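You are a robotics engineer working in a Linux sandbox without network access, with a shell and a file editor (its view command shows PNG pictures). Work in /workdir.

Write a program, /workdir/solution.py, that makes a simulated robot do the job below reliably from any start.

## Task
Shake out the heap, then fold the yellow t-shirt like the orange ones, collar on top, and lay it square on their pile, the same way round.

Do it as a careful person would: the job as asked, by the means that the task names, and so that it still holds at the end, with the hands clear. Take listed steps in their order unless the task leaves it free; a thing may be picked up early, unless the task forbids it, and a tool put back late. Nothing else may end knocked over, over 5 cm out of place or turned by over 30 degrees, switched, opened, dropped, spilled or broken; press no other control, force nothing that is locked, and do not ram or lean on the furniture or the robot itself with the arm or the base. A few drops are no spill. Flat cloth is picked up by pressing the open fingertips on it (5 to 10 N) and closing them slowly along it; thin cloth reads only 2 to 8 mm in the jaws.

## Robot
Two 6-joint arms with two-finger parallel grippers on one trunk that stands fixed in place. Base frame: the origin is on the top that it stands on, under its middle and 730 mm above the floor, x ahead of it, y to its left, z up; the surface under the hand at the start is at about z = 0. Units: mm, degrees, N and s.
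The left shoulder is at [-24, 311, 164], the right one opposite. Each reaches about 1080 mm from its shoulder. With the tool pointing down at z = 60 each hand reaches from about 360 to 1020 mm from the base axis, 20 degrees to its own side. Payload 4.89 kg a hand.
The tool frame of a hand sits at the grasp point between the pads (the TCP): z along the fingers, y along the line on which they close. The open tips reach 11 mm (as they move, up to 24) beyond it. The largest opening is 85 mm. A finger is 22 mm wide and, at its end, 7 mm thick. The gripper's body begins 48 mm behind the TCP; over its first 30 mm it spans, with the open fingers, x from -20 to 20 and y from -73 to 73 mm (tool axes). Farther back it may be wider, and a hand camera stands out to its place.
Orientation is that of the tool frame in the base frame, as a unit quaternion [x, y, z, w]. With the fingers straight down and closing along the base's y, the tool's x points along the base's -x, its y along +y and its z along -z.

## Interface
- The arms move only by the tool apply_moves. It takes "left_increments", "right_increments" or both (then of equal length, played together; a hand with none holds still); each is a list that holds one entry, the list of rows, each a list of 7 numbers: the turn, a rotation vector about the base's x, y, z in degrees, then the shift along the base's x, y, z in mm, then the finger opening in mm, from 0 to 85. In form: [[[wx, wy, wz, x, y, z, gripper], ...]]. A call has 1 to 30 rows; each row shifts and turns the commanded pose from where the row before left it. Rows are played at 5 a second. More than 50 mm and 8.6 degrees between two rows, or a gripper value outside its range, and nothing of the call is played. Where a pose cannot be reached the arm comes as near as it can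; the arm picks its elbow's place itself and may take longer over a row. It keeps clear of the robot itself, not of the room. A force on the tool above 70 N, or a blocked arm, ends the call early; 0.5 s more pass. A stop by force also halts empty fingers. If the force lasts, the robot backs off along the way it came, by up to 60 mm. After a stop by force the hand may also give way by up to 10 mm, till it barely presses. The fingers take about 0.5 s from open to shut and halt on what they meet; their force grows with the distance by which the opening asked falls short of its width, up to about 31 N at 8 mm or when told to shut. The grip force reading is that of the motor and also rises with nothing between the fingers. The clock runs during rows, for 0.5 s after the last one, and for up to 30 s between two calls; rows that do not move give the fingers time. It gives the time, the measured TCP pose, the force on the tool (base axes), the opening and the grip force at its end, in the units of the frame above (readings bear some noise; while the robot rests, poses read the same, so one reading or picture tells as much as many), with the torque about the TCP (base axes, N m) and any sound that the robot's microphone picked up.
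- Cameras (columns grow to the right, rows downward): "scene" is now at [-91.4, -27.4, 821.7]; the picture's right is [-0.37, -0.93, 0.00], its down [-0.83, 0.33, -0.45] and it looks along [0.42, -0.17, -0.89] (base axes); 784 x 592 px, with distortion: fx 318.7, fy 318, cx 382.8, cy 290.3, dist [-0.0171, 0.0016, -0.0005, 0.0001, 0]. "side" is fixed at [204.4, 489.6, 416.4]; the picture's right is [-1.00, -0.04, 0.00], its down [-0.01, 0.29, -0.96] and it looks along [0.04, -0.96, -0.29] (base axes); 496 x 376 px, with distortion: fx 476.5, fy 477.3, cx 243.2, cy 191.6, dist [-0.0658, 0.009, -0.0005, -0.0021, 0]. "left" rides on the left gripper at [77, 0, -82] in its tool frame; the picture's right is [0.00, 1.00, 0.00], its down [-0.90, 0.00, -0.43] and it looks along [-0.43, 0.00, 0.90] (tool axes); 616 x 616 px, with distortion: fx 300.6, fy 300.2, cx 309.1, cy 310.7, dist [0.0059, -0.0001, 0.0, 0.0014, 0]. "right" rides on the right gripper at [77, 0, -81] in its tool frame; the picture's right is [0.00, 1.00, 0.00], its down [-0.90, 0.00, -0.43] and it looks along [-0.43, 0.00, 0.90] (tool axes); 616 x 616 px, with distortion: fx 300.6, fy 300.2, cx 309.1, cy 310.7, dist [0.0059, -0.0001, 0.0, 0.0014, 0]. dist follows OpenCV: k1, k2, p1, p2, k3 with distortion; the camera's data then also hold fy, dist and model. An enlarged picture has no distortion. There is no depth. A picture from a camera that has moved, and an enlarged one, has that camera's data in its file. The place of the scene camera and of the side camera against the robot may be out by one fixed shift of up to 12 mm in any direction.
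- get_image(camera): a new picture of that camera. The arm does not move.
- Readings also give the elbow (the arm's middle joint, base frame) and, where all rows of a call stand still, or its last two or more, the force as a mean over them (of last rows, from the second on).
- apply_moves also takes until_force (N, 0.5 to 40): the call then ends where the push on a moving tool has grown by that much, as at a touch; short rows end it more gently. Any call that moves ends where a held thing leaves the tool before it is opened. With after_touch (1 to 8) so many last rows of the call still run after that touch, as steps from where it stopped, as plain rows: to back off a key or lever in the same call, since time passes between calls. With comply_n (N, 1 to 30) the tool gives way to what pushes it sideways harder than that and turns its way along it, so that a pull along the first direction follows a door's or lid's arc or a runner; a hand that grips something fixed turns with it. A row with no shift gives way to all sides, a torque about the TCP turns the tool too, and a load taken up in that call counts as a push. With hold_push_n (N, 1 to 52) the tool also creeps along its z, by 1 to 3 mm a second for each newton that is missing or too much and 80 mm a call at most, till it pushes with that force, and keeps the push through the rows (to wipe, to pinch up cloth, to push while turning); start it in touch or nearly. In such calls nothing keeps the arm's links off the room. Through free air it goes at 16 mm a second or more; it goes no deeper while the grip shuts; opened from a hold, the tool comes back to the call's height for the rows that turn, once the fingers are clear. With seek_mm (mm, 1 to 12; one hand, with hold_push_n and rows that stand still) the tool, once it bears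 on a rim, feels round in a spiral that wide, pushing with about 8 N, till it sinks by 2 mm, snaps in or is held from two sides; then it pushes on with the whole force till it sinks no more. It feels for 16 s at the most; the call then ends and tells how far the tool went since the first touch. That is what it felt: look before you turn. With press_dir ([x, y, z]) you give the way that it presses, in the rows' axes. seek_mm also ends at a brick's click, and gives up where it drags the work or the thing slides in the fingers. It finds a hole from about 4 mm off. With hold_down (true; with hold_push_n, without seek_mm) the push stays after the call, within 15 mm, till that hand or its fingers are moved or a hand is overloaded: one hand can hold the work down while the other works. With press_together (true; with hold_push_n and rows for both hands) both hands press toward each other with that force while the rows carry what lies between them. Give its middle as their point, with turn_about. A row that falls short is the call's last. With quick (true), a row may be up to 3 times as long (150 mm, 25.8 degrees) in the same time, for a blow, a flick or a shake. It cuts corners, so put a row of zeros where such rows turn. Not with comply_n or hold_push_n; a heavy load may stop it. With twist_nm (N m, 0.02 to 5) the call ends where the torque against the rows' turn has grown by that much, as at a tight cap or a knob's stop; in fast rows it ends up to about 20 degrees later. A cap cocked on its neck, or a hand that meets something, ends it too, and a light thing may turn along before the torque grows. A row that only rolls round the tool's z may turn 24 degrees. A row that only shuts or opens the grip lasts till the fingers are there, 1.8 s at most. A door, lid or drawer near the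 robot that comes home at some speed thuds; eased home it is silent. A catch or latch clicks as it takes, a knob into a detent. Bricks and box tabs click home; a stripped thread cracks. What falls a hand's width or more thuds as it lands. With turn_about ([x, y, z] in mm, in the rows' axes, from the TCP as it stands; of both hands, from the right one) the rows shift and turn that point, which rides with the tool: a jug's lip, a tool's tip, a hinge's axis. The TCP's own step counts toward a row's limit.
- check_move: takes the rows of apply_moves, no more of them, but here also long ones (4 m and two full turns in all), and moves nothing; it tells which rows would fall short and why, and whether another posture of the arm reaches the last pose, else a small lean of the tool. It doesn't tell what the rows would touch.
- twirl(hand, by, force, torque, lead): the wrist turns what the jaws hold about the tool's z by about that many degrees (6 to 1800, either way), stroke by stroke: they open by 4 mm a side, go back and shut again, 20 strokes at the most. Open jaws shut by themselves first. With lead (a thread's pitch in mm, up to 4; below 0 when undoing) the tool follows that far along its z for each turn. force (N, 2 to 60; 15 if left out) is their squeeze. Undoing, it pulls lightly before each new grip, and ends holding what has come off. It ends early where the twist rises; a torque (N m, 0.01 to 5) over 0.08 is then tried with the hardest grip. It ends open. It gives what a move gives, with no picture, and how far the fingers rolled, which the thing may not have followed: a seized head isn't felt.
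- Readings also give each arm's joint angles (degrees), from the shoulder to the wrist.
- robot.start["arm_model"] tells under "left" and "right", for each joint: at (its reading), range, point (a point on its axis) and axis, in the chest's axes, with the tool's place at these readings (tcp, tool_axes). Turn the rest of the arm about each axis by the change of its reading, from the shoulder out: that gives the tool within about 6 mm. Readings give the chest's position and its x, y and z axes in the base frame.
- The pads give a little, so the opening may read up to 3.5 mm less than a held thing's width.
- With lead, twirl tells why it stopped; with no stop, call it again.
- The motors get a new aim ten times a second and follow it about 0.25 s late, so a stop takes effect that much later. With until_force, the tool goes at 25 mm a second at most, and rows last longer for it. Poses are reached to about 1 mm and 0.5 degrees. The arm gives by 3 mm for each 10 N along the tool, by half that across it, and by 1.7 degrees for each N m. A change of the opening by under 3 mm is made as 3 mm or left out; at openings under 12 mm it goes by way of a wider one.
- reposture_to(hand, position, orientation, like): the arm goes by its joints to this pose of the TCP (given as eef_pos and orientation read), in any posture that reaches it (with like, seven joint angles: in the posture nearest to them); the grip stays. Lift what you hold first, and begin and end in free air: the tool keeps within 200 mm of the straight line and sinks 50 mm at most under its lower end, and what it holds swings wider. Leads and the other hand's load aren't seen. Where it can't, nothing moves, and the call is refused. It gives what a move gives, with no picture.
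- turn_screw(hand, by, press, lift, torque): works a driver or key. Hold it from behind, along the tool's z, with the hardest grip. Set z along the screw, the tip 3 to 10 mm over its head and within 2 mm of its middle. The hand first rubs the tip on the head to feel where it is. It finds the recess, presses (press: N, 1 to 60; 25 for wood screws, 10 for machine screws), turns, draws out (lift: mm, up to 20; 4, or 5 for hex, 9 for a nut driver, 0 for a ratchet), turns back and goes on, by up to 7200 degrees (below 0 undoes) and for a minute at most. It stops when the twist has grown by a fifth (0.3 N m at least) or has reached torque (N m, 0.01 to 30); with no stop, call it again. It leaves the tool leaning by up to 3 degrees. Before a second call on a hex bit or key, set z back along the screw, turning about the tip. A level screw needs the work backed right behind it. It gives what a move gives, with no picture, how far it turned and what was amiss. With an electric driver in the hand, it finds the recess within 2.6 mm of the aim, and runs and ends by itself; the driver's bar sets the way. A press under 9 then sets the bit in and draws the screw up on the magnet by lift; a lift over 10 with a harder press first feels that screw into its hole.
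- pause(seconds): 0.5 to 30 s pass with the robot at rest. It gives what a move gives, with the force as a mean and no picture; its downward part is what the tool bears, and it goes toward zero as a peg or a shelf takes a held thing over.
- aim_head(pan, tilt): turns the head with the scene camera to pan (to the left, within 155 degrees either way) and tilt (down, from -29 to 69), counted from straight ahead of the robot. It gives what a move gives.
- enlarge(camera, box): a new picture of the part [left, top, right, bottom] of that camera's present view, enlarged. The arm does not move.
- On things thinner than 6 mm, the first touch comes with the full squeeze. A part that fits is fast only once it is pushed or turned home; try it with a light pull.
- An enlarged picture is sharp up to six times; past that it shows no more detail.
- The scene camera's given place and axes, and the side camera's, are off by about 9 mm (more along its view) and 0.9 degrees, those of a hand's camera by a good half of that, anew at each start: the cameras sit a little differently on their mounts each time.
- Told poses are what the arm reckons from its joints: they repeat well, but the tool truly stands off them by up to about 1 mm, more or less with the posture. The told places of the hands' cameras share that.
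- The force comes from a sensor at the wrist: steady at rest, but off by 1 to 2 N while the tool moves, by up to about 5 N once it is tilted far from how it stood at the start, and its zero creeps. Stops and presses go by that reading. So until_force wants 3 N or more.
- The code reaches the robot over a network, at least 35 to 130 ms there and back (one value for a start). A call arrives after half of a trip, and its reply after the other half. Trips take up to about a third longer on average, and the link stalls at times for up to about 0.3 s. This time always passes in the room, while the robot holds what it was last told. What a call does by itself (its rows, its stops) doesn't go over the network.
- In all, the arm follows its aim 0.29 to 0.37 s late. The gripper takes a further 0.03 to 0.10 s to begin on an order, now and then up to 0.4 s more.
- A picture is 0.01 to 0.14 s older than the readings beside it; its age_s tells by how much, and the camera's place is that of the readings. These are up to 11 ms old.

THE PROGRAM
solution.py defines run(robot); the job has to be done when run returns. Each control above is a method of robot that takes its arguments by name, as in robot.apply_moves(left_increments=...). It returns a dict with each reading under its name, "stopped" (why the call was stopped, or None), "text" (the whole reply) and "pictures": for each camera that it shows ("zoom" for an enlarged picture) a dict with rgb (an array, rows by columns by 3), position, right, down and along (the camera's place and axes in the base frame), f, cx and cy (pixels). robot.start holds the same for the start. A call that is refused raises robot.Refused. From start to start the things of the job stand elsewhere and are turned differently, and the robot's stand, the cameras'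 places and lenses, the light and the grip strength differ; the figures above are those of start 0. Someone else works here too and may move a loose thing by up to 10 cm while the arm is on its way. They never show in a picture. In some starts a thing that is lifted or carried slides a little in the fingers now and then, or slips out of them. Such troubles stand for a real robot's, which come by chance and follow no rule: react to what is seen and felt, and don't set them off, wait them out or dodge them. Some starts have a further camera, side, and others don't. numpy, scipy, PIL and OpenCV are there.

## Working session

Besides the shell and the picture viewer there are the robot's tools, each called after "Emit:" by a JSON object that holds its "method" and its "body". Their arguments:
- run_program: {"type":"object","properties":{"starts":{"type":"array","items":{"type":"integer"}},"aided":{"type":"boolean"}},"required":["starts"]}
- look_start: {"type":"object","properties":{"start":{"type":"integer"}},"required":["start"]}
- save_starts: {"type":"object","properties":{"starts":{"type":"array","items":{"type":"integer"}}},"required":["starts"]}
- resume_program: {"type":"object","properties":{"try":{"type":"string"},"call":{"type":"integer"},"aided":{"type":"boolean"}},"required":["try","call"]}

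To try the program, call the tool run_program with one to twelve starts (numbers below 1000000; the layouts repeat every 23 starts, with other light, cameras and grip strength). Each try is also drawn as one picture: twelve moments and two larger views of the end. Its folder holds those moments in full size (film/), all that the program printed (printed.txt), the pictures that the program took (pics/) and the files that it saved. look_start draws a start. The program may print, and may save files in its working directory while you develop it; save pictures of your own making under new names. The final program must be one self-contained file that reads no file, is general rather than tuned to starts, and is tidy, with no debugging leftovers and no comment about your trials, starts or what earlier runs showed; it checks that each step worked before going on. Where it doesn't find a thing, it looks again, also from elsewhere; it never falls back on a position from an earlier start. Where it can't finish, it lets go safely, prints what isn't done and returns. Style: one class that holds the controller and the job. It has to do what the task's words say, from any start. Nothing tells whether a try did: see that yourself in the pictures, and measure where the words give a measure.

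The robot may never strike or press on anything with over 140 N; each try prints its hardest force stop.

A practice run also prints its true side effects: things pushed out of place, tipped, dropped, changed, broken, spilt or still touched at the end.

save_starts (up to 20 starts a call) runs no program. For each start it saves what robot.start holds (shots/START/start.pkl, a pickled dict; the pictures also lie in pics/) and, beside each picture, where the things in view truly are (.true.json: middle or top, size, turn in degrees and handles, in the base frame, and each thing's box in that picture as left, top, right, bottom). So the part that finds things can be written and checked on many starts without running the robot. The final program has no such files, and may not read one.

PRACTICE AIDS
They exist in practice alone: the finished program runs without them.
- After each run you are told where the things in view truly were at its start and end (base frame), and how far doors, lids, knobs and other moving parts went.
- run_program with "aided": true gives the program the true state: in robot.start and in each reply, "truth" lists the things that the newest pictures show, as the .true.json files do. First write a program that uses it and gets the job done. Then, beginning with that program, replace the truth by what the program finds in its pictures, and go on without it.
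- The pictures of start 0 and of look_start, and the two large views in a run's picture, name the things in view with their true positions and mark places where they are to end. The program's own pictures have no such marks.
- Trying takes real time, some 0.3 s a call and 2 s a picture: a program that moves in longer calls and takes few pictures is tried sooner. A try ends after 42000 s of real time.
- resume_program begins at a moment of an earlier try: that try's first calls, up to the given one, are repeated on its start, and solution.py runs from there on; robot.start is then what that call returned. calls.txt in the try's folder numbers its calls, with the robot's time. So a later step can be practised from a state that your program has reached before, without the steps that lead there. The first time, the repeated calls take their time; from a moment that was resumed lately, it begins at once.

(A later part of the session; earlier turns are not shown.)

```bash
cd /workdir; sed -n 420,820p dev/final.py
```

```text
        return labels == 1 + np.argmax(stats[1:, cv2.CC_STAT_AREA]) if count > 1 else np.zeros_like(mask)

    @staticmethod
    def morph(mask, operation, size):
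        disc = cv2.getStructuringElement(cv2.MORPH_ELLIPSE, (size, size))
        return cv2.morphologyEx(mask.astype(np.uint8), operation, disc) > 0

    @staticmethod
    def filled(mask):
        outlines, _ = cv2.findContours(mask.astype(np.uint8), cv2.RETR_EXTERNAL, cv2.CHAIN_APPROX_SIMPLE)
        return cv2.drawContours(np.zeros(mask.shape, np.uint8), outlines, -1, 1, -1) > 0

    @staticmethod
    def hull(mask):
        canvas = np.zeros(mask.shape, np.uint8)
        if mask.any():
            cv2.fillConvexPoly(canvas, cv2.convexHull(cv2.findNonZero(mask.astype(np.uint8))), 1)
        return canvas > 0

    def shirt_mask(self, colours):
        """The yellow shirt with its motif in the top view."""
        yellow = self.morph(colours["yellow"], cv2.MORPH_OPEN, 3)
        body = self.largest(self.morph(yellow | colours["green"], cv2.MORPH_CLOSE, 3))
        if (body & yellow).sum() * MAP_STEP ** 2 < 3000:
            raise Trouble("the yellow shirt is not in view")
        return self.filled(body)

    def outline(self, mask):
        outlines, _ = cv2.findContours(mask.astype(np.uint8), cv2.RETR_EXTERNAL, cv2.CHAIN_APPROX_NONE)
        return self.to_table(max(outlines, key=len)[:, 0])

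    # ---------------------------------------------------------------- pinching

    def pinch_poses(self, grasps, height, alone=False):
        """For each hand's grasp, the pose with most room, and their cost; alone, the other arm is left out."""
        options = {}
        for hand, grasp in grasps.items():
            poses, costs = [], []
            for rank, yaw in enumerate(grasp.yaws):
                rolls = np.abs([yaw, yaw + grasp.turn]) * (len(grasp.yaws) > 1)
                place = grasp.place - 13 * abs(grasp.out @ direction(yaw + 90)) * grasp.out    # both fingers on cloth
                for tilt in grasp.tilts:
                    poses.append([*place, height, yaw, *(tilt * direction(yaw))])
                    costs.append(120 * (rank // 2) + 0.4 * tilt ** 2 + 0.005 * (rolls ** 2).sum()
                                 + 0.02 * (np.maximum(rolls - 110, 0) ** 3).sum())
            poses, other = np.array(poses), None if alone or len(grasps) > 1 else self.pose(OTHER[hand])
            above = poses + [0, 0, 60, 0, 0, 0]
            costs = costs + self.crowding(hand, poses, other)[0] + 0.5 * self.crowding(hand, above)[0]
            best = np.argsort(costs)[:32]
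            if len(grasps) == 1:
                return {hand: poses[best[0]]}, costs[best[0]]
            options[hand] = poses[best], costs[best]
        (left, left_costs), (right, right_costs) = options["left"], options["right"]
        pairs = self.crowding("left", np.repeat(left[:, None], len(right), 1), right[None])[0]
        pairs += left_costs[:, None] + right_costs - self.crowding("left", left)[0][:, None]
        i, j = np.unravel_index(pairs.argmin(), pairs.shape)
        return {"left": left[i], "right": right[j]}, pairs[i, j]

    def approach(self, grasps, height, opening, clearance):
        """Bring the open fingertips just over their places: both together, else one after the other."""
        routes = {}
        for hand, pose in self.pinch_poses(grasps, height)[0].items():
            lean = pose[4:6]
            level = height + 2 + 11 * math.sin(math.radians(np.linalg.norm(lean)))
            routes[hand] = [stop(pose[:2], height + clearance, pose[3], grip=opening, speed=650, wish=lean),
                            stop(z=level + 14, lean=lean, speed=550), stop(z=level, lean=lean)]
        self.travel(routes)

    def over_pile(self, place):
        return np.linalg.norm(place - self.pile[0]) < 165

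    def pinch(self, grasps, height=0.0, opening=OPENING, clearance=110.0, push=7.0):
        """Press the open fingertips on the cloth at each hand's place and shut them slowly along it."""
        if any(self.over_pile(grasp.place) for grasp in grasps.values()):
            height = PILE_TOP + 20
        self.approach(grasps, height, opening, clearance)
        rows = np.zeros((4 + round(height / 3.5), 7))
        rows[:, 6] = opening
        gaps = np.linspace(opening, 12, round(opening / 8))[1:]
        closing = [[0, 0, 0, 0.6 * (-1) ** i, 0, 0, gap] for i, gap in enumerate(gaps)]
        self.play({h: np.vstack([rows, closing]) for h in grasps}, hold_push_n=push)
        self.play({h: np.array([[0, 0, 0, 0, 0, 0, 0], [0, 0, 0, 0, 0, 12, 0]], float) for h in grasps})
        self.check_hold(*grasps)

    def holds(self, hand):
        return self.grip[hand] == 0 and 1.0 < self.gap(hand) < 30

    def check_hold(self, *hands):
        for hand in hands:
            if not self.holds(hand):
                raise Trouble(f"the {hand} hand holds no cloth")

    # ---------------------------------------------------------------- the room

    def table_edge(self, pictures, axis, sign, across):
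        """Where the wood ends and a wall begins, along a base axis."""
        scores = []
        for picture in pictures:
            logs, known = self.top_view(picture)
            hue = 2.5 * logs[..., 1] - 1.5 * logs[..., 0] - logs[..., 2]
            lane = (self.map_xy[..., 1 - axis] > across[0]) & (self.map_xy[..., 1 - axis] < across[1])
            hue = np.where(known & lane & (hue < 0.4), hue, np.nan)
            step = np.roll(hue, 6 * sign, axis) - np.roll(hue, -6 * sign, axis)
            line = np.roll(logs[..., 1], -5 * sign, axis) - logs[..., 1]
            scores.append(np.clip(step, -0.2, 0.2) + 0.15 * np.clip(line, 0, 0.4))
        scores = np.concatenate(scores, 1 - axis)
        profile = np.nansum(scores, 1 - axis) / np.maximum(np.isfinite(scores).sum(1 - axis), 60)
        places = self.map_xy[:, 0, 0] if axis == 0 else self.map_xy[0, :, 1]
        profile[sign * places < 400] = 0
        if profile.max() < 0.06:
            raise Trouble("the edge of the table is not in view")
        near = (np.abs(places - places[profile.argmax()]) < 20) & (profile > 0.6 * profile.max())
        return float(np.average(places[near], weights=profile[near]))

    def find_walls(self, pictures):
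        self.wall_x = self.table_edge(pictures, 0, 1, (-520, 150))
        self.wall_y = self.table_edge(pictures, 1, -1, (220, self.wall_x - 30))

    def find_pile(self, picture):
        """Middle, heading of the collar end and size (length, width) of the top orange shirt."""
        colours = self.colours(picture, PILE_TOP - 9)
        lit = self.largest(self.morph(colours["orange"], cv2.MORPH_OPEN, 7))
        near = cv2.distanceTransform((~lit).astype(np.uint8), cv2.DIST_L2, 5) < 220 / MAP_STEP
        pile = self.largest(lit | self.morph(colours["reddish"], cv2.MORPH_OPEN, 3) & near)
        pile |= self.morph(self.hull(pile), cv2.MORPH_ERODE, 5)
        inside = self.morph(pile, cv2.MORPH_ERODE, 21)
        sun, hills = colours["white"] & inside, colours["green"] & inside
        hidden = self.morph(pile, cv2.MORPH_DILATE, 5) & ~colours["known"]
        if pile.sum() * MAP_STEP ** 2 < 25000 or min(sun.sum(), hills.sum()) < 50 or hidden.sum() > 30:
            raise Trouble("the pile is not in full view")
        collar = heading(self.map_xy[sun].mean(0) - self.map_xy[hills].mean(0))
        middle, angle, size = self.fit_box(pile, collar)
        return middle + PILE_SHIFT * direction(angle + 90), angle + PILE_SKEW, size

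    def fit_box(self, mask, guess):
        """Middle, heading and size of the rectangle that fits a mask's straight sides best."""
        edge = self.outline(mask)
        best = None
        for angle in guess + np.arange(-15, 15.1, 0.5):
            frame = turned(angle)
            local = edge @ frame.T
            low, high = np.percentile(local, [2, 98], axis=0)
            middle, sides, error = (low + high) / 2, np.zeros((2, 2)), 0.0
            for axis in (0, 1):
                straight = np.abs(local[:, 1 - axis] - middle[1 - axis]) < 0.4 * (high - low)[1 - axis]
                for end, half in enumerate((local[:, axis] < middle[axis], local[:, axis] >= middle[axis])):
                    values = np.append(local[straight & half, axis], (low, high)[end][axis])
                    sides[end, axis] = np.median(values)
                    error += np.abs(values - sides[end, axis]).mean()
            if best is None or error < best[0]:
                best = error, sides.mean(0) @ frame, float(wrap(angle)), sides[1] - sides[0]
        return best[1:]

    def find_other_heap(self, picture):
        """Note the heap of blue washing as a thing to keep clear of."""
        blue = self.colours(picture, 20.0)["blue"] & (self.map_xy[..., 1] < self.wall_y + 1200)
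        blue = self.largest(self.morph(blue, cv2.MORPH_OPEN, 7))
        if blue.sum() * MAP_STEP ** 2 > 8000:
            middle, radius = cv2.minEnclosingCircle(self.outline(blue).astype(np.float32))
            self.obstacles["other heap"] = (np.array(middle), 0.9 * radius, 125.0)

    # ---------------------------------------------------------------- the shirt's pattern

    @staticmethod
    def frame(origin, angle):
        """Origin and the rows across, along of a shirt whose collar points to this heading."""
        return np.asarray(origin, float), np.stack([direction(angle - 90), direction(angle)])

    def complex_frame(self, origin, turn):
        return self.frame([origin.real, origin.imag], np.angle(turn, deg=True) + 90)

    @staticmethod
    def pattern_outline(spacing=6.0):
        """Points round the flat shirt and their outward normals."""
        corners = np.vstack([PATTERN, PATTERN[-2:0:-1] * [-1, 1]])
        points, normals = [], []
        for a, b in zip(corners, np.roll(corners, -1, 0)):
            count = round(np.linalg.norm(b - a) / spacing)
            points.extend(a + np.outer((np.arange(count) + 0.5) / count, b - a))
            normals.extend([unit([b[1] - a[1], a[0] - b[0]])] * count)
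        return np.array(points), np.array(normals)

    @staticmethod
    def kinks(line, span):
        """Corners of a closed line and the directions in which they point."""
        back, ahead = unit(np.roll(line, span, 0) - line), unit(np.roll(line, -span, 0) - line)
        sharp = (back * ahead).sum(1)
        peaks = (sharp > -0.75) & (sharp == ndimage.maximum_filter1d(sharp, span + 3, mode="wrap"))
        return line[peaks], -unit(back + ahead)[peaks]

    def settle(self, distance, pivot, turn, local, facing, schedule):
        """Slide and turn copies of some pattern points, given as complex numbers, onto the outline nearby."""
        slope = -unit(np.stack(np.gradient(distance), -1)) @ [1, 1j]
        for width, reach in schedule:
            arm = turn * local
            cells = np.rint(self.to_map(np.stack([(pivot + arm).real, (pivot + arm).imag], -1))).astype(int)
            cells = np.clip(cells[..., 1], 0, MAP_SHAPE[0] - 1), np.clip(cells[..., 0], 0, MAP_SHAPE[1] - 1)
            error, normal = distance[cells], turn * facing
            parallel = (slope[cells] * normal.conj()).real > 0.85
            fits = parallel * np.exp(-(error / width) ** 2) * (np.abs(local) < reach)
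            rates = np.stack([normal.real, normal.imag, (1j * arm * normal.conj()).real / 100], -1)
            weighted = np.swapaxes(rates * fits[..., None], 1, 2)
            step = -np.linalg.solve(weighted @ rates + 0.3 * np.eye(3), weighted @ error[..., None])
            pivot, turn = pivot + step[:, 0] + 1j * step[:, 1], turn * np.exp(0.01j * step[:, 2])
        return pivot, turn, fits

    def match_pattern(self, shirt):
        """Where the flat shirt's outline runs along most of the outline that is seen, with its sun on the one seen."""
        mask = shirt.mask
        inside = mask.astype(np.uint8)
        distance = cv2.distanceTransform(1 - inside, cv2.DIST_L2, 5) - cv2.distanceTransform(inside, cv2.DIST_L2, 5)
        distance = cv2.GaussianBlur(MAP_STEP * distance, (0, 0), 1.2)
        outline, normals = self.pattern_outline()
        points = outline @ [1, 1j]
        own, own_way = (a @ [1, 1j] for a in self.kinks(outline, 4))
        seen, seen_way = (a @ [1, 1j] for a in self.kinks(self.outline(mask), 11))
        if not len(seen):
            return None
        turn = (seen_way[:, None, None] / own_way[:, None] * np.exp([-0.2j, 0.2j])).reshape(-1, 1)
        local = points - np.tile(np.repeat(own, 2), len(seen))[:, None]
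        pivot = np.repeat(seen, 2 * len(own))[:, None]
        pivot, turn, fits = self.settle(distance, pivot, turn, local, normals @ [1, 1j],
                                        ((14, 110), (12, 160), (12, 250), (10, 600), (8, 600), (7, 600), (7, 600)))
        origin = pivot + turn * (local[:, :1] - points[0])
        cloth = (self.map_xy[::8, ::8][mask[::8, ::8]] @ [1, 1j] - origin) / turn
        across, along = np.abs(cloth.real), cloth.imag
        covered = ((along > -10) & (along < 495 - 0.5 * np.maximum(across - 70, 0))
                   & (across < np.where(along > 260, 285, 185))).mean(1)
        scores = 6 * fits @ np.where(outline[:, 1] > 255, 1.3, 0.7) + 500 * (covered - 1)
        if shirt.sun is not None:
            scores += 250 * np.exp(-np.abs((shirt.sun @ [1, 1j] - origin) / turn - 1j * SUN)[:, 0] ** 2 / 50 ** 2)
        best = scores.argmax()
        return dict(frame=self.complex_frame(origin[best, 0], turn[best, 0]), score=scores[best],
                    points=outline, normals=normals, fits=fits[best] > 0.3, distance=distance)

    def refit(self, match, place, low, high):
        """Where a place of the pattern lies by the outline within a box alone: the frame there and how well it fits."""
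        origin, axes = match["frame"]
        part = self.within(match, low, high)
        steps = np.array([-20.0, 0.0, 20.0])
        start = (origin + place @ axes) @ [1, 1j]
        pivot = (start + steps[:, None] + 1j * steps).reshape(-1, 1)
        pivot, turn, fits = self.settle(match["distance"], pivot, np.full_like(pivot, axes[0] @ [1, 1j]),
                                        (match["points"][part] - place) @ [1, 1j], match["normals"][part] @ [1, 1j],
                                        [(width, 600) for width in (16, 12, 10, 8, 6, 6, 6)])
        best = np.argmax(fits.mean(1) - np.abs(pivot[:, 0] - start) / 250)
        return self.complex_frame(pivot[best, 0], turn[best, 0]), fits[best].mean()

    @staticmethod
    def within(match, low, high):
        return ((match["points"] >= np.minimum(low, high)) & (match["points"] <= np.maximum(low, high))).all(1)

    def find_tips(self, mask):
        """Points of the outline that stick out: (place, way out, the share of a disc round it that is cloth)."""
        disc = cv2.getStructuringElement(cv2.MORPH_ELLIPSE, (31, 31)).astype(np.float32)
        edge, cloth = self.outline(mask), self.map_xy[mask]
        cols, rows = np.rint(self.to_map(edge)).astype(int).T
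        fills = cv2.filter2D(mask.astype(np.float32), -1, disc / disc.sum())[rows, cols]
        fills = ndimage.gaussian_filter1d(fills, 1.5, mode="wrap")
        peaks = (fills < 0.39) & (fills == ndimage.minimum_filter1d(fills, 31, mode="wrap"))
        return [(tip, unit(tip - cloth[np.linalg.norm(cloth - tip, axis=1) < 45].mean(0)), fill)
                for tip, fill in zip(edge[peaks], fills[peaks])]

    def find_corner(self, mask, match, kind, side):
        """The tip that sticks out where a corner of the pattern belongs: (place, way out, how sure), or None."""
        origin, axes = match["frame"]
        corner, outward = np.multiply(CORNERS[kind], [side, 1])
        seen = max(match["fits"][self.within(match, corner - 90, corner + 90)].mean(), 0.6)
        place, way = origin + corner @ axes, outward @ axes
        tips = [(tip, out, seen - np.linalg.norm(tip - place) / 260 - 0.15 * (1 - out @ way))
                for tip, out, _ in self.find_tips(mask)]
        return max((tip for tip in tips if tip[2] > 0.1), key=lambda tip: tip[2], default=None)

    # ---------------------------------------------------------------- looking

    def withdrawal(self, hand):
        """Waypoints that open a hand and draw it back and up from where it is."""
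        pose = self.pose(hand)
        if pose[2] > 200 and self.grip[hand] > 0:
            return [stop(lean=pose[4:6])] * 3
        back = pose[:3] - 25 * self.axes(pose)[:, 2]
        return [stop(lean=pose[4:6], grip=max(self.grip[hand], 34.0), rows=2),
                stop(back[:2], back[2] + 15, wish=pose[4:6]), stop(z=max(back[2] + 70, 140), speed=550)]

    def aside(self, hand):
        """A waypoint out of the other hand's way."""
        from_far_wall, from_side_wall = (330, 1030) if hand == "left" else (230, 250)
        return stop((self.wall_x - from_far_wall, self.wall_y + from_side_wall), 430, 0, speed=600)

    def go_and_look(self):
        """Let go, and take the right hand over the work place and the left one over the pile."""
        over_pile = self.pile[0] + [30, -35] if self.pile else (self.wall_x - 345, self.wall_y + 840)
        views = {"left": stop(over_pile, 430, 0, grip=85, speed=650, wish=(0, 0)),
                 "right": stop((self.wall_x - 250, self.wall_y + 400), 450, 0, grip=85, speed=650, wish=(0, 0))}
        busy = any(self.pose(h)[2] < 200 or self.grip[h] == 0 for h in HANDS)
        try:
            self.move(**{h: self.withdrawal(h) * busy + [views[h]] for h in HANDS})
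        except NoWay:
            self.travel({h: self.withdrawal(h) for h in HANDS})
            self.travel({h: [views[h]] for h in HANDS})

    def search(self, finder, *hands):
        """What a finder makes of a hand's picture; if nothing, it looks again from other places."""
        starts = {h: self.pose(h) for h in hands}
        for shift, hand in itertools.product((None, (-50, -70, 60), (-70, 70, 60), (30, 0, 80)), hands):
            try:
                if shift:
                    place = starts[hand][:3] + np.multiply(shift, [1, SIDE[hand], 1])
                    self.move(**{hand: [stop(place[:2], place[2], wish=(shift[0] / 5, 0))]})
                return finder(self.photograph(hand))
            except Trouble as trouble:
                reason = trouble
        raise reason

    def find_shirt(self, picture, height):
        """The yellow shirt, with its outline at about this height."""
        colours = self.colours(picture, height)
        mask = self.shirt_mask(colours)
        unseen = ~colours["known"] & self.on_table(4)
        if (self.morph(mask, cv2.MORPH_DILATE, 5) & unseen).sum() > 60:
            raise Trouble("the yellow shirt is not in full view")
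        inside = self.morph(mask, cv2.MORPH_ERODE, 7)
        sun = self.map_xy[self.largest(colours["white"] & inside)]
        whole = len(sun) * MAP_STEP ** 2 > 0.6 * math.pi * SUN_RADIUS ** 2
        return Shirt(mask, (colours["green"] | colours["white"]) & inside, sun.mean(0) if whole else None)

    def keep_pile(self, picture):
        """Note where the pile and the other heap are in a picture."""
        self.find_other_heap(picture)
        self.pile = self.find_pile(picture)
        self.obstacles["pile"] = (self.pile[0], 145.0, PILE_TOP)

    def align_camera(self, hand, place):
        """Look down on a thing with the hand turned two opposite ways: the camera sits off by half the shift seen."""
        views, first = [], self.facing(hand, place) - 90
        for yaw, size in ((first, 150), (first + 180, 120)):
            self.travel({OTHER[hand]: [self.aside(OTHER[hand])],
                         hand: [stop(place + 65 * direction(yaw), 440, yaw, grip=85, speed=650, wish=(0, 0))]})
            logs = self.top_view(self.photograph(hand), 35.0)[0]
            views.append(cv2.getRectSubPix(logs[..., 0] - logs[..., 2], (size, size), tuple(self.to_map(place))))
        _, likeness, _, at = cv2.minMaxLoc(cv2.matchTemplate(*views, cv2.TM_CCOEFF_NORMED))
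        if likeness > 0.8:
            self.camera_error[hand] = turned(first) @ (self.to_table(at) - self.to_table([15, 15])) / 2

    def survey(self):
        """Find the walls and the pile, and align the hands' cameras."""
        self.call("aim_head", pan=-15, tilt=55)
        try:
            self.find_walls([self.robot.start["pictures"][h] for h in HANDS])
        except Trouble:
            self.search(lambda picture: self.find_walls([picture]), "right")
        self.go_and_look()
        self.search(self.keep_pile, "left", "right")
        heap = self.search(lambda picture: self.find_shirt(picture, 30.0), "right").mask
        for hand, place in (("left", self.pile[0]), ("right", self.map_xy[heap].mean(0))):
            with contextlib.suppress(Trouble):
                self.align_camera(hand, place)

    # ---------------------------------------------------------------- carrying with both hands

    def hand_line(self):
        """Middle, heading and length of the line from the right hand to the left one."""
        left, right = self.pose("left")[:2], self.pose("right")[:2]
        return (left + right) / 2, heading(left - right), np.linalg.norm(left - right)

    def follow(self, hand, path, line, yaw, tilt):
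        """A hand's poses at the bars of a path, when it starts on a line with this yaw and inward tilt."""
        poses, side = [], SIDE[hand]
        for bar, turn in zip(path, np.cumsum(wrap(np.diff([line] + [bar.line for bar in path])))):
            place = bar.middle + side * bar.span / 2 * direction(bar.line)
            lean = [-side * (tilt + bar.inward), -bar.forward] @ turned(bar.line)
            facing = self.facing(hand, place - (WRIST_TO_TCP + TIP) * np.sin(np.radians(lean)))
            poses.append([*place, bar.z, np.clip(yaw + turn, facing - ROLL, facing + ROLL), *lean])
        return np.array(poses)

    def carry(self, path, tilts=None):
        """Take both hands, with the cloth between them, through a list of bars; with tilts, they keep their leans."""
        line, routes = self.hand_line()[1], {}
        for hand in HANDS:
            poses = self.follow(hand, path, line, self.pose(hand)[3], tilts[hand] if tilts else 0.0)
            routes[hand] = [stop(pose[:2], bar.z, pose[3], speed=bar.speed, rows=bar.rows,
                                 wish=pose[4:6] if tilts else None, firm=5.0 if tilts and not bar.forward else 0.0)
                            for bar, pose in zip(path, poses)]
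        self.move(**routes)
        self.check_hold(*HANDS)

    def hang(self, middle, height):
        """Lift the shirt with both hands side by side and pull it taut between them; return their span."""
        start, line, span = self.hand_line()
        turn = wrap(90 - line)
        self.carry([Bar(start + part * (middle - start), line + part * turn, span - 15,
                        100 + math.sqrt(part) * (height - 100), 500)
                    for part in np.linspace(0, 1, 2 + int(abs(turn) / 30))])
        rows = np.zeros((20, 7))
        for _ in range(2):
            rows[:, 4] = min(5.0, (600 - self.hand_line()[2]) / 40)
            if self.play({"left": rows, "right": -rows}, until_force=3.5) or self.hand_line()[2] > 590:
                break
        self.check_hold(*HANDS)
        return self.hand_line()[2] - 12
```

```bash
cd /workdir; sed -n 820,1207p dev/final.py
```

```text
    # ---------------------------------------------------------------- shaking out

    @staticmethod
    def corner_grasp(tip, out):
        closings = closing_along(*(heading(out) + 90 + skew for skew in (0, -25, 25, -50, 50, 90)))
        return Grasp(tip - INSET * out, closings, out)

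    def choose_tip(self, mask, match):
        """The grasp for the right hand: best a sleeve's tip, then a corner beside a long fold, then any sharp tip."""
        cloth = self.map_xy[self.morph(mask, cv2.MORPH_ERODE, 5)]
        middle = cloth[np.linalg.norm(cloth - cloth.mean(0), axis=1).argmin()]
        end = cloth[np.linalg.norm(cloth - middle, axis=1).argmax()]
        fold = cloth[np.linalg.norm(cloth - end, axis=1).argmax()] - end
        tips = []
        for tip, out, fill in self.find_tips(mask):
            beside = np.linalg.norm(fold) > 430 and abs((tip - end) @ direction(heading(fold) + 90)) > 160
            tips.append((3 * fill - np.linalg.norm(tip - middle) / 400 - beside, tip, out))
        if match and match["score"] > 450:
            sleeves = (self.find_corner(mask, match, "sleeve", side) for side in (-1, 1))
            tips += [(-3 * sure, tip, out) for tip, out, sure in filter(None, sleeves)]
        inner = self.map_xy[self.morph(mask, cv2.MORPH_ERODE, 35)]
        if self.over_pile(middle) and len(inner):       # near a shoulder, but well clear of the pile's own edges
            middle = inner[(inner @ [1, -1]).argmax()]
        options = [(cost, self.corner_grasp(tip, out)) for cost, tip, out in tips
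                   if np.linalg.norm(tip - self.pile[0]) > 200] + [(3.0, Grasp(middle, closing_along(0, 90, 45, 135)))]
        return min(options, key=lambda option: option[0] + 0.3 * self.setbacks * self.chance.random()
                   + self.pinch_poses({"right": option[1]}, 0.0, alone=True)[1] / 4000)[1]

    def shake_and_string_out(self):
        """Shake the shirt in the right hand and draw it out in a line; return its far tip, way out and length."""
        lane, end = self.wall_x - 135, self.wall_y + 120
        route = [stop(z=480 if self.over_pile(self.pose("right")[:2]) else 170),
                 stop((lane - 60, end + 490), 590, speed=550)]
        route += [stop(z=z, speed=700) for z in (590, 480, 480, 590, 590, 480, 480, 590)]
        swing = (625, 585, 250, 3), (625, 585, 250, 2), (485, 390, 650, 2), (0, 30, 450, 1)     # lands at full length
        route += [stop((lane, end + ahead), z, speed=speed, rows=rows) for ahead, z, speed, rows in swing]
        watch = stop((self.wall_x - 230, end + 500), 400, 0, grip=85, speed=600)
        self.move(right=route, left=[self.aside("left")] * (len(route) - 1) + [watch])
        self.check_hold("right")
        mask = self.shirt_mask(self.colours(self.photograph("left"), 6.0))
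        here = self.pose("right")[:2]
        tips = self.find_tips(mask)
        if not tips:
            raise Trouble("no corner of the shirt sticks out")
        tip, out, _ = max(tips, key=lambda found: np.linalg.norm(found[0] - here))
        return tip, out, np.linalg.norm(tip - here)

    def shake_out(self, mask, match):
        """Shake the shirt by one tip after another till it hangs full length, then lay it out by both ends.

        From a sleeve the opposite hem corner hangs lowest, and the other way round.
        """
        grasp = self.choose_tip(mask, match)
        if grasp.place[1] > self.pose("left")[1] - 200:
            self.move(left=[self.aside("left")])
        for enough in (480, 475, 460, 445, 430, 420):
            self.pinch({"right": grasp}, clearance=150.0)
            tip, out, length = self.shake_and_string_out()
            grasp = self.corner_grasp(tip, out)
            if length > enough:
                break
            self.move(right=self.withdrawal("right"), left=[self.aside("left")])
        else:
            raise Trouble("the shirt stays tangled")
        self.pinch({"left": grasp})
        self.spread(min(self.wall_y + 500, self.pile[0][1] - 310), 440, lambda: 1)

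    def spread(self, y, height, choose_way):
        """Shake the shirt between both hands, swing it out and lay it down away from the robot (1) or toward it."""
        near, far = self.work_x()
        span = self.hang(np.array([near + 130, y]), height)
        way = choose_way()
        first, last = (near, far)[::way]
        path = [(first + 130 * way, height, 100, 1)]
        path += [(first + 130 * way, height - dip, 700, 1) for dip in (90, 90, 0, 0)]
        path += [(first, min(height, 530), 700, 2), (first + 10 * way, min(far - near + 10, height - 160), 750, 2),
                 (last - 50 * way, 70, 420, 1), (last, 20, 250, 1)]
        self.carry([Bar(np.array([x, y]), 90.0, span, z, speed, rows) for x, z, speed, rows in path])

    def way_for_face_up(self, guess):
        """The way to lay down a shirt that hangs by one side: away from the robot if the motif's hills face it."""
        picture = self.call("get_image", camera="scene")["pictures"]["scene"]
        right, left = self.pose("right")[:3], self.pose("left")[:3]
        along, down = np.meshgrid(np.arange(0.1, 0.6, 0.01), np.arange(100.0, 340.0, 4.0))
        u, v = self.project(picture, right + along[..., None] * (left - right) - down[..., None] * [0, 0, 1])
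        logs = np.log(cv2.remap(picture["rgb"].astype(np.float32), u, v, cv2.INTER_LINEAR) + 6)
        red, blue = logs[..., 0] - logs[..., 1], logs[..., 1] - logs[..., 2]
        yellow = blue > 0.5
        if yellow.mean() < 0.7:
            return guess
        return 1 if ((red < np.median(red[yellow]) - 0.25) & (blue > 0.1)).mean() > 0.004 else -1

    # ---------------------------------------------------------------- folding

    def fold_plan(self):
        """For each hand, how far from the shirt's middle line it takes hold, and how wide it folds the shirt."""
        width = float(np.clip(self.pile[2][1] + 5, 203, 206))
        return {hand: (wide / 2 - 6, wide) for hand, wide in (("right", width), ("left", width - TAPER))}

    def work_x(self):
        """The nearest and the farthest place where the hands can lay the shirt down."""
        return max(self.wall_x - 420, 205), self.wall_x - 55

    def work_y(self):
        """The middle of a shirt that lies across before the robot, with its hem just clear of the pile."""
        x, y = self.pile[0]
        return max(y - 215 - math.sqrt(185 ** 2 - np.clip(self.work_x()[0] - x, 0, 145) ** 2), self.wall_y + 320)

    def is_cloth(self, mask, points):
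        cols, rows = np.clip(np.rint(self.to_map(points)).astype(int), 0, np.subtract(MAP_SHAPE[::-1], 1)).T
        return mask[rows, cols]

    def edge_point(self, mask, place, out):
        """A place just inside the cloth's edge on the line through a place, going outward; None if no edge is near."""
        points = place + np.outer(np.arange(-40.0, 26.0), out)
        cloth = self.is_cloth(mask, points)
        return points[np.flatnonzero(cloth).max()] - 16 * out if cloth[0] and not cloth[-1] else None

    def collar_tip(self, shirt, axes, side):
        """The collar's tip on one side of a shirt that lies face up; None if no edge is near its place."""
        edge = self.outline(shirt.mask)
        near = edge[np.linalg.norm(edge - shirt.sun - [side * COLLAR, LENGTH - SUN] @ axes, axis=1) < 45]
        return near[(near @ ([0.15 * side, 1] @ axes)).argmax()] if len(near) else None

    def fold_grasps(self, shirt, match, side):
        """Grasps at the hem and the shoulder on a side's fold line and how sure they are, if it lies open, face up."""
        if shirt.sun is None:
            return None
        halves = {hand: line for hand, (line, _) in self.fold_plan().items()}
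        (corner, local), fit = self.refit(match, np.array([side * HEM, 0.0]), (20 * side, -5), (180 * side, 130))
        middle_line = shirt.sun - corner + side * HEM * local[0]
        _, axes = self.frame(shirt.sun, heading(middle_line))
        tip = self.collar_tip(shirt, axes, side)
        if tip is None or (tip - shirt.sun) @ axes[1] < LENGTH - SUN - 26:      # the collar is tucked under
            return None
        shoulder = self.edge_point(shirt.mask, tip + [side * (halves["right"] - COLLAR), -22] @ axes, axes[1])
        hem = self.edge_point(shirt.mask, corner - side * (HEM - halves["left"]) * local[0], -local[1])
        if shoulder is None or hem is None or fit < 0.55 or abs(np.linalg.norm(middle_line) - SUN) > 28:
            return None
        outside = shirt.sun + np.array([[side * 146, 62], [side * 161, 0]]) @ axes
        if axes[1] @ local[1] < 0.97 or abs(axes[0, 0]) < 0.85 or not self.is_cloth(shirt.mask, outside).all():
            return None
        closings = closing_along(*(heading(axes[0]) + skew for skew in (0, -10, 10, -20, 20)))
        return Grasp(hem, closings), Grasp(shoulder, closings), fit + 2.5 + (shoulder - shirt.sun) @ axes[1] / 100

    def side_grasps(self, mask, match, side):
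        """Grasps at the hem corner and the sleeve of one side and how sure they are, if both lie free."""
        corner, sleeve = (self.find_corner(mask, match, kind, side) for kind in ("hem", "sleeve"))
        if corner is None:
            return None
        place = np.array([side * UPPER_SLEEVE, np.interp(UPPER_SLEEVE, *PATTERN[7:3:-1].T)])
        (point, local), fit = self.refit(match, place, (40 * side, 300), (285 * side, 490))
        upper = self.edge_point(mask, point, local[1])
        if fit > 0.56 and upper is not None:
            closings = closing_along(*(heading(local[0]) - 25 * side + skew for skew in (0, -25, 25, -50, 50, 90)))
            return self.corner_grasp(*corner[:2]), Grasp(upper, closings, local[1]), corner[2] + fit
        if sleeve is None and match["score"] > 600:     # the sleeve lies turned in: take the shoulder instead
            edge, out = self.outline(mask), unit([side, 1]) @ match["frame"][1]
            sleeve = edge[(edge @ out).argmax()], out, -0.1
        return sleeve and (self.corner_grasp(*corner[:2]), self.corner_grasp(*sleeve[:2]), corner[2] + sleeve[2])

    def side_hold(self, shirt, match):
        """The best hold of one side of the shirt that the arms can take, if any."""
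        best, most = None, 0.0
        for side, on_line in itertools.product((-1, 1), (True, False)):
            found = self.fold_grasps(shirt, match, side) if on_line else self.side_grasps(shirt.mask, match, side)
            if not found:
                continue
            hem, top, sure = found
            turn = wrap(90 - heading(hem.place - top.place))
            if abs(turn) > 145 or self.over_pile(hem.place) or self.over_pile(top.place):
                continue
            grasps = {"left": hem._replace(turn=turn), "right": top._replace(turn=turn)}
            merit = sure - self.pinch_poses(grasps, 0.0)[1] / 6000
            if merit > most:
                outward = side * direction(heading(match["frame"][1][0]) + turn)
                best, most = Hold(grasps, on_line, 1 if outward[0] > 0 else -1), merit
        return best

    def fold_sides(self, way):
        """Fold both sides under in one sweep.

        Held along one fold line, that side hangs behind the body. Lay down the other sleeve,
        turn back and lay the body over it.
        """
        y, plan = self.work_y(), self.fold_plan()
        line, width = plan["right"]
        crease = self.wall_x - np.clip(self.wall_x - 420, 80, 115) - (width if way > 0 else 0)
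        flap = REACH + line - width
        span = self.hang(np.array([crease + way * (flap + 15), y]), REACH + line - PLEAT + 25)
        routes = {}
        for hand in HANDS:
            body = plan[hand][1] - PLEAT
            path = [(flap + 5, body + flap + 12, 200, 1), (-10, body, 200, 1), (-10, body, 200, 2),
                    (50, body - 35, 200, 1), (body - 43, 62, 200, 1), (body - 2, 14, 150, 1)]
            routes[hand] = [stop((crease + way * ahead, y + SIDE[hand] * span / 2), z, speed=speed, rows=rows)
                            for ahead, z, speed, rows in path]
        self.stage = STRIP
        self.move(**routes)
        self.check_hold(*HANDS)

    def measure(self, shirt, guess):
        """The box round a folded shirt whose collar end points about this way; None unless the collar is on top."""
        if shirt.sun is None:
            return None
        middle, angle, size = self.fit_box(shirt.mask, guess)
        axes = self.frame(middle, angle)[1]
        tips = [self.collar_tip(shirt, axes, side) for side in (-1, 1)]
        if any(tip is None for tip in tips):
            return None
        jutting = np.abs((self.outline(shirt.mask) - middle) @ turned(angle).T).max(0) - size / 2
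        return Box(middle, angle, size, jutting, abs((np.mean(tips, 0) - middle) @ axes[0]))

    def is_neat(self, strip):
        """Whether a shirt with its sides folded under is fit for the pile; less is asked after each refolding."""
        size = [LENGTH - 8, self.pile[2][1] - 8]
        faults = np.array([*np.abs(strip.size - size), *strip.jutting, strip.collar])
        return (faults < np.multiply([30, 17, 20, 13, 16], 1 + 0.25 * self.refolds)).all()

    def unfold(self, mask, strip):
        """Take a badly folded shirt by the corners of its far side and spread it out again."""
        edge = self.outline(mask)
        outs = {hand: direction(strip.angle + 90 + 45 * SIDE[hand]) for hand in HANDS}
        self.refolds += 1
        self.pinch({hand: self.corner_grasp(edge[(edge @ out).argmax()], out) for hand, out in outs.items()})
        self.spread(self.work_y(), 480, lambda: 1)

    # ---------------------------------------------------------------- stacking

    def way_to_pile(self, waist, line, span, length):
        """The bars that lift the shirt by its waist, turn it and lay it on the pile from the collar end."""
        middle, angle, _ = self.pile
        ahead, drop, inward = direction(angle), length / 2 - WAIST_PLEAT, INWARD
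        end = middle - (length / 4 - WAIST_PLEAT + 2) * ahead
        first, top = end + (drop + 55) * ahead, PILE_TOP + drop + 30
        path = [Bar(waist, line, span, 50, 200), Bar(waist, line, span, drop + 15, 260, inward=inward)]
        turn = wrap(angle + 90 - line)
        path += [Bar(waist + part * (first - waist), line + part * turn, span, top, 260, inward=inward)
                 for part in (0.25, 0.5, 0.75, 1.0)]
        return path + [Bar(first, angle + 90, span, top - 18, rows=4, inward=inward),
                       Bar(end + 140 * ahead, angle + 90, span, PILE_TOP + 125, 200, inward=inward),
                       Bar(end + 50 * ahead, angle + 90, span, PILE_TOP + 66, 200, inward=inward / 2, forward=15),
                       Bar(end, angle + 90, span, PILE_TOP + 20, 130, forward=15)]

    def waist_grasps(self, path):
        """Grasps square to the shirt at the first bar, tilted so that the arms have room all the way as they are."""
        path = [path[0]._replace(z=5)] + path
        line, tilts, poses = path[0].line, np.arange(-15, 31, 5), {}
        for hand in HANDS:      # the cameras point away from each other
            poses[hand] = np.array([self.follow(hand, path, line, line - 90 - 90 * SIDE[hand], tilt) for tilt in tilts])
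        left, right = np.broadcast_arrays(poses["left"][:, None], poses["right"])
        costs, gaps = np.stack([self.crowding("left", left, right), self.crowding("right", right, left)], 1)
        costs = costs.sum(0) @ ([3.0] + [0.1 if bar.forward else 1.0 for bar in path[1:]])
        costs += 0.5 * np.add.outer(tilts ** 2, tilts ** 2) + 1e5 * (gaps[..., 0].min(0) < -2)
        picks = np.unravel_index(costs.argmin(), costs.shape)
        return {h: Grasp(poses[h][pick, 0, :2], [poses[h][pick, 0, 3]], tilts=[tilts[pick]])
                for h, pick in zip(HANDS, picks)}

    def stack(self, strip):
        """Lift the shirt by its waist, so that it hangs in two halves, and lay it on the pile, collar up."""
        self.search(self.keep_pile, "left", "right")
        waist, (length, width) = strip.middle + 3 * direction(strip.angle), strip.size
        span = max(width - 2 * WAIST_INSET, 100.0)
        grasps = self.waist_grasps(self.way_to_pile(waist, strip.angle + 90, span, length))
        self.pinch(grasps, 3.0, 2 * WAIST_PLEAT + 4, push=9.0)
        self.stage = LOOSE
        waist, line, span = self.hand_line()
        path, tilts = self.way_to_pile(waist, line, span + 3, length), {h: grasps[h].tilts[0] for h in HANDS}
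        self.carry(path[:-3], tilts)
        self.carry(path[-3:], tilts)
        self.stage = PACKET
        self.pat()

    def pat(self):
        """Let go of the fold at the waist and pat it down where it was held and at its ends."""
        middle, angle, _ = self.pile
        routes = {}
        for hand in HANDS:
            pose, routes[hand] = self.pose(hand), self.withdrawal(hand)
            lean, low = pose[4:6], PACKET + 2 + 14 * math.sin(math.radians(np.linalg.norm(pose[4:6])))
            for place in (pose[:2] - 8 * direction(angle), middle + [-100, SIDE[hand] * 80] @ turned(angle)):
                routes[hand] += [stop(place, PACKET + 45, grip=14, wish=lean), stop(z=low, wish=lean, speed=150),
                                 stop(wish=lean), stop(z=PACKET + 45, wish=lean)]
        with contextlib.suppress(NoWay):
            self.move(**routes)

    def check_pile(self):
        """Look at the shirt on the pile from above; raise what is wrong with it."""
        def finder(picture):
            return self.find_shirt(picture, PACKET), self.colours(picture, PILE_TOP)["orange"]

        self.go_and_look()
        middle, angle, size = self.pile
        shirt, orange = self.search(finder, "left")
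        body = self.largest(self.morph(shirt.mask, cv2.MORPH_OPEN, 11))     # without the shirt's gleam on the arm
        shirt = shirt._replace(mask=self.largest(shirt.mask & self.morph(body, cv2.MORPH_DILATE, 7)))
        local = (self.outline(shirt.mask) - middle) @ turned(angle).T
        beyond = np.stack([-local.min(0), local.max(0)]) - size / 2 - PILE_RIM
        uncovered = self.morph(orange & ~self.morph(body, cv2.MORPH_DILATE, 27), cv2.MORPH_OPEN, 5)
        box = self.measure(shirt, angle)
        if max(np.abs(beyond).max(), np.abs(beyond.sum(0)).max()) > 23 or uncovered.sum() > 250:
            raise Trouble("the shirt does not lie square on the pile")
        if box is None or box.collar > 22 or (box.jutting > [18, 16]).any():
            raise Trouble("the shirt on the pile is not folded neatly")

    # ---------------------------------------------------------------- the job

    def set_down(self):
        """Bring whatever the hands still hold down to the table."""
        held = [h for h in HANDS if self.holds(h) and self.pose(h)[2] > 120]
        if len(held) == 2:
            middle, line, span = self.hand_line()
            place = np.array([self.wall_x - 130, self.wall_y + 410])
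            self.carry([Bar(middle, line, span - 10, 350), Bar(place - [130, 0], 90.0, span - 10, 350),
                        Bar(place, 90.0, span - 10, 30)])
        elif held:
            hand, other = held[0], OTHER[held[0]]
            self.move(**{other: self.withdrawal(other) + [self.aside(other)]})
            self.move(**{hand: [stop(z=520), stop((self.wall_x - 170, self.wall_y + 620)),
                                stop((self.wall_x - 150, self.wall_y + 380), 40)]})

    def next_step(self):
        """Look at the shirt and do what it needs next; tell whether it has been laid on the pile."""
        self.go_and_look()
        if self.stage == LOOSE:
            with contextlib.suppress(Trouble):
                self.keep_pile(self.photograph("left"))
        shirt = self.search(lambda picture: self.find_shirt(picture, self.stage), "right", "left")
        self.repeats += 1
        strip = self.measure(shirt, -90.0) if self.stage == STRIP and self.repeats < 3 else None
        if strip and self.is_neat(strip):
            self.stack(strip)
            return True
        self.stage = LOOSE
        if strip and strip.size[0] > 400:
            self.unfold(shirt.mask, strip)
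            return False
        match = self.match_pattern(shirt)
        hold = self.side_hold(shirt, match) if match and match["score"] > 380 and self.repeats < 5 else None
        if hold is None:
            self.repeats = 0
            self.shake_out(shirt.mask, match)
            return False
        origin, axes = match["frame"]
        face_up = (np.linalg.norm(self.map_xy[shirt.motif] - origin - 325 * axes[1], axis=1) < 90).sum() > 25
        self.pinch(hold.grasps)
        if hold.on_line:
            self.fold_sides(hold.way)
            self.repeats = 0
        else:
            self.spread(self.work_y(), 560, lambda: self.way_for_face_up(hold.way if face_up else -hold.way))
        return False

    def work(self):
        """Do the job; tell what is not done, if anything."""
        undone = "the time has run out"
        while self.state["clock"] < TIME_LIMIT and self.setbacks < MOST_SETBACKS:
            stacked = False
            try:
                if self.pile is None:
                    self.survey()
                stacked = self.next_step()
                if stacked:
                    self.check_pile()
                    return None
            except Trouble as trouble:
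                undone = str(trouble)
                self.setbacks += 1
                if stacked and self.state["clock"] > REDO_LIMIT:
                    break
                print(f"Going on from a fresh look: {trouble}.")
                with contextlib.suppress(Trouble):
                    self.set_down()
        return undone

    def run(self):
        """Do the job; if it is not done in the end, let go, take the hands clear and say so."""
        undone = self.work()
        if undone:
            if self.pile:
                with contextlib.suppress(Trouble):
                    self.go_and_look()
            print(f"Not done: the yellow t-shirt does not lie neatly folded on the pile ({undone}).")


def run(robot):
    ShirtFolder(robot).run()
```

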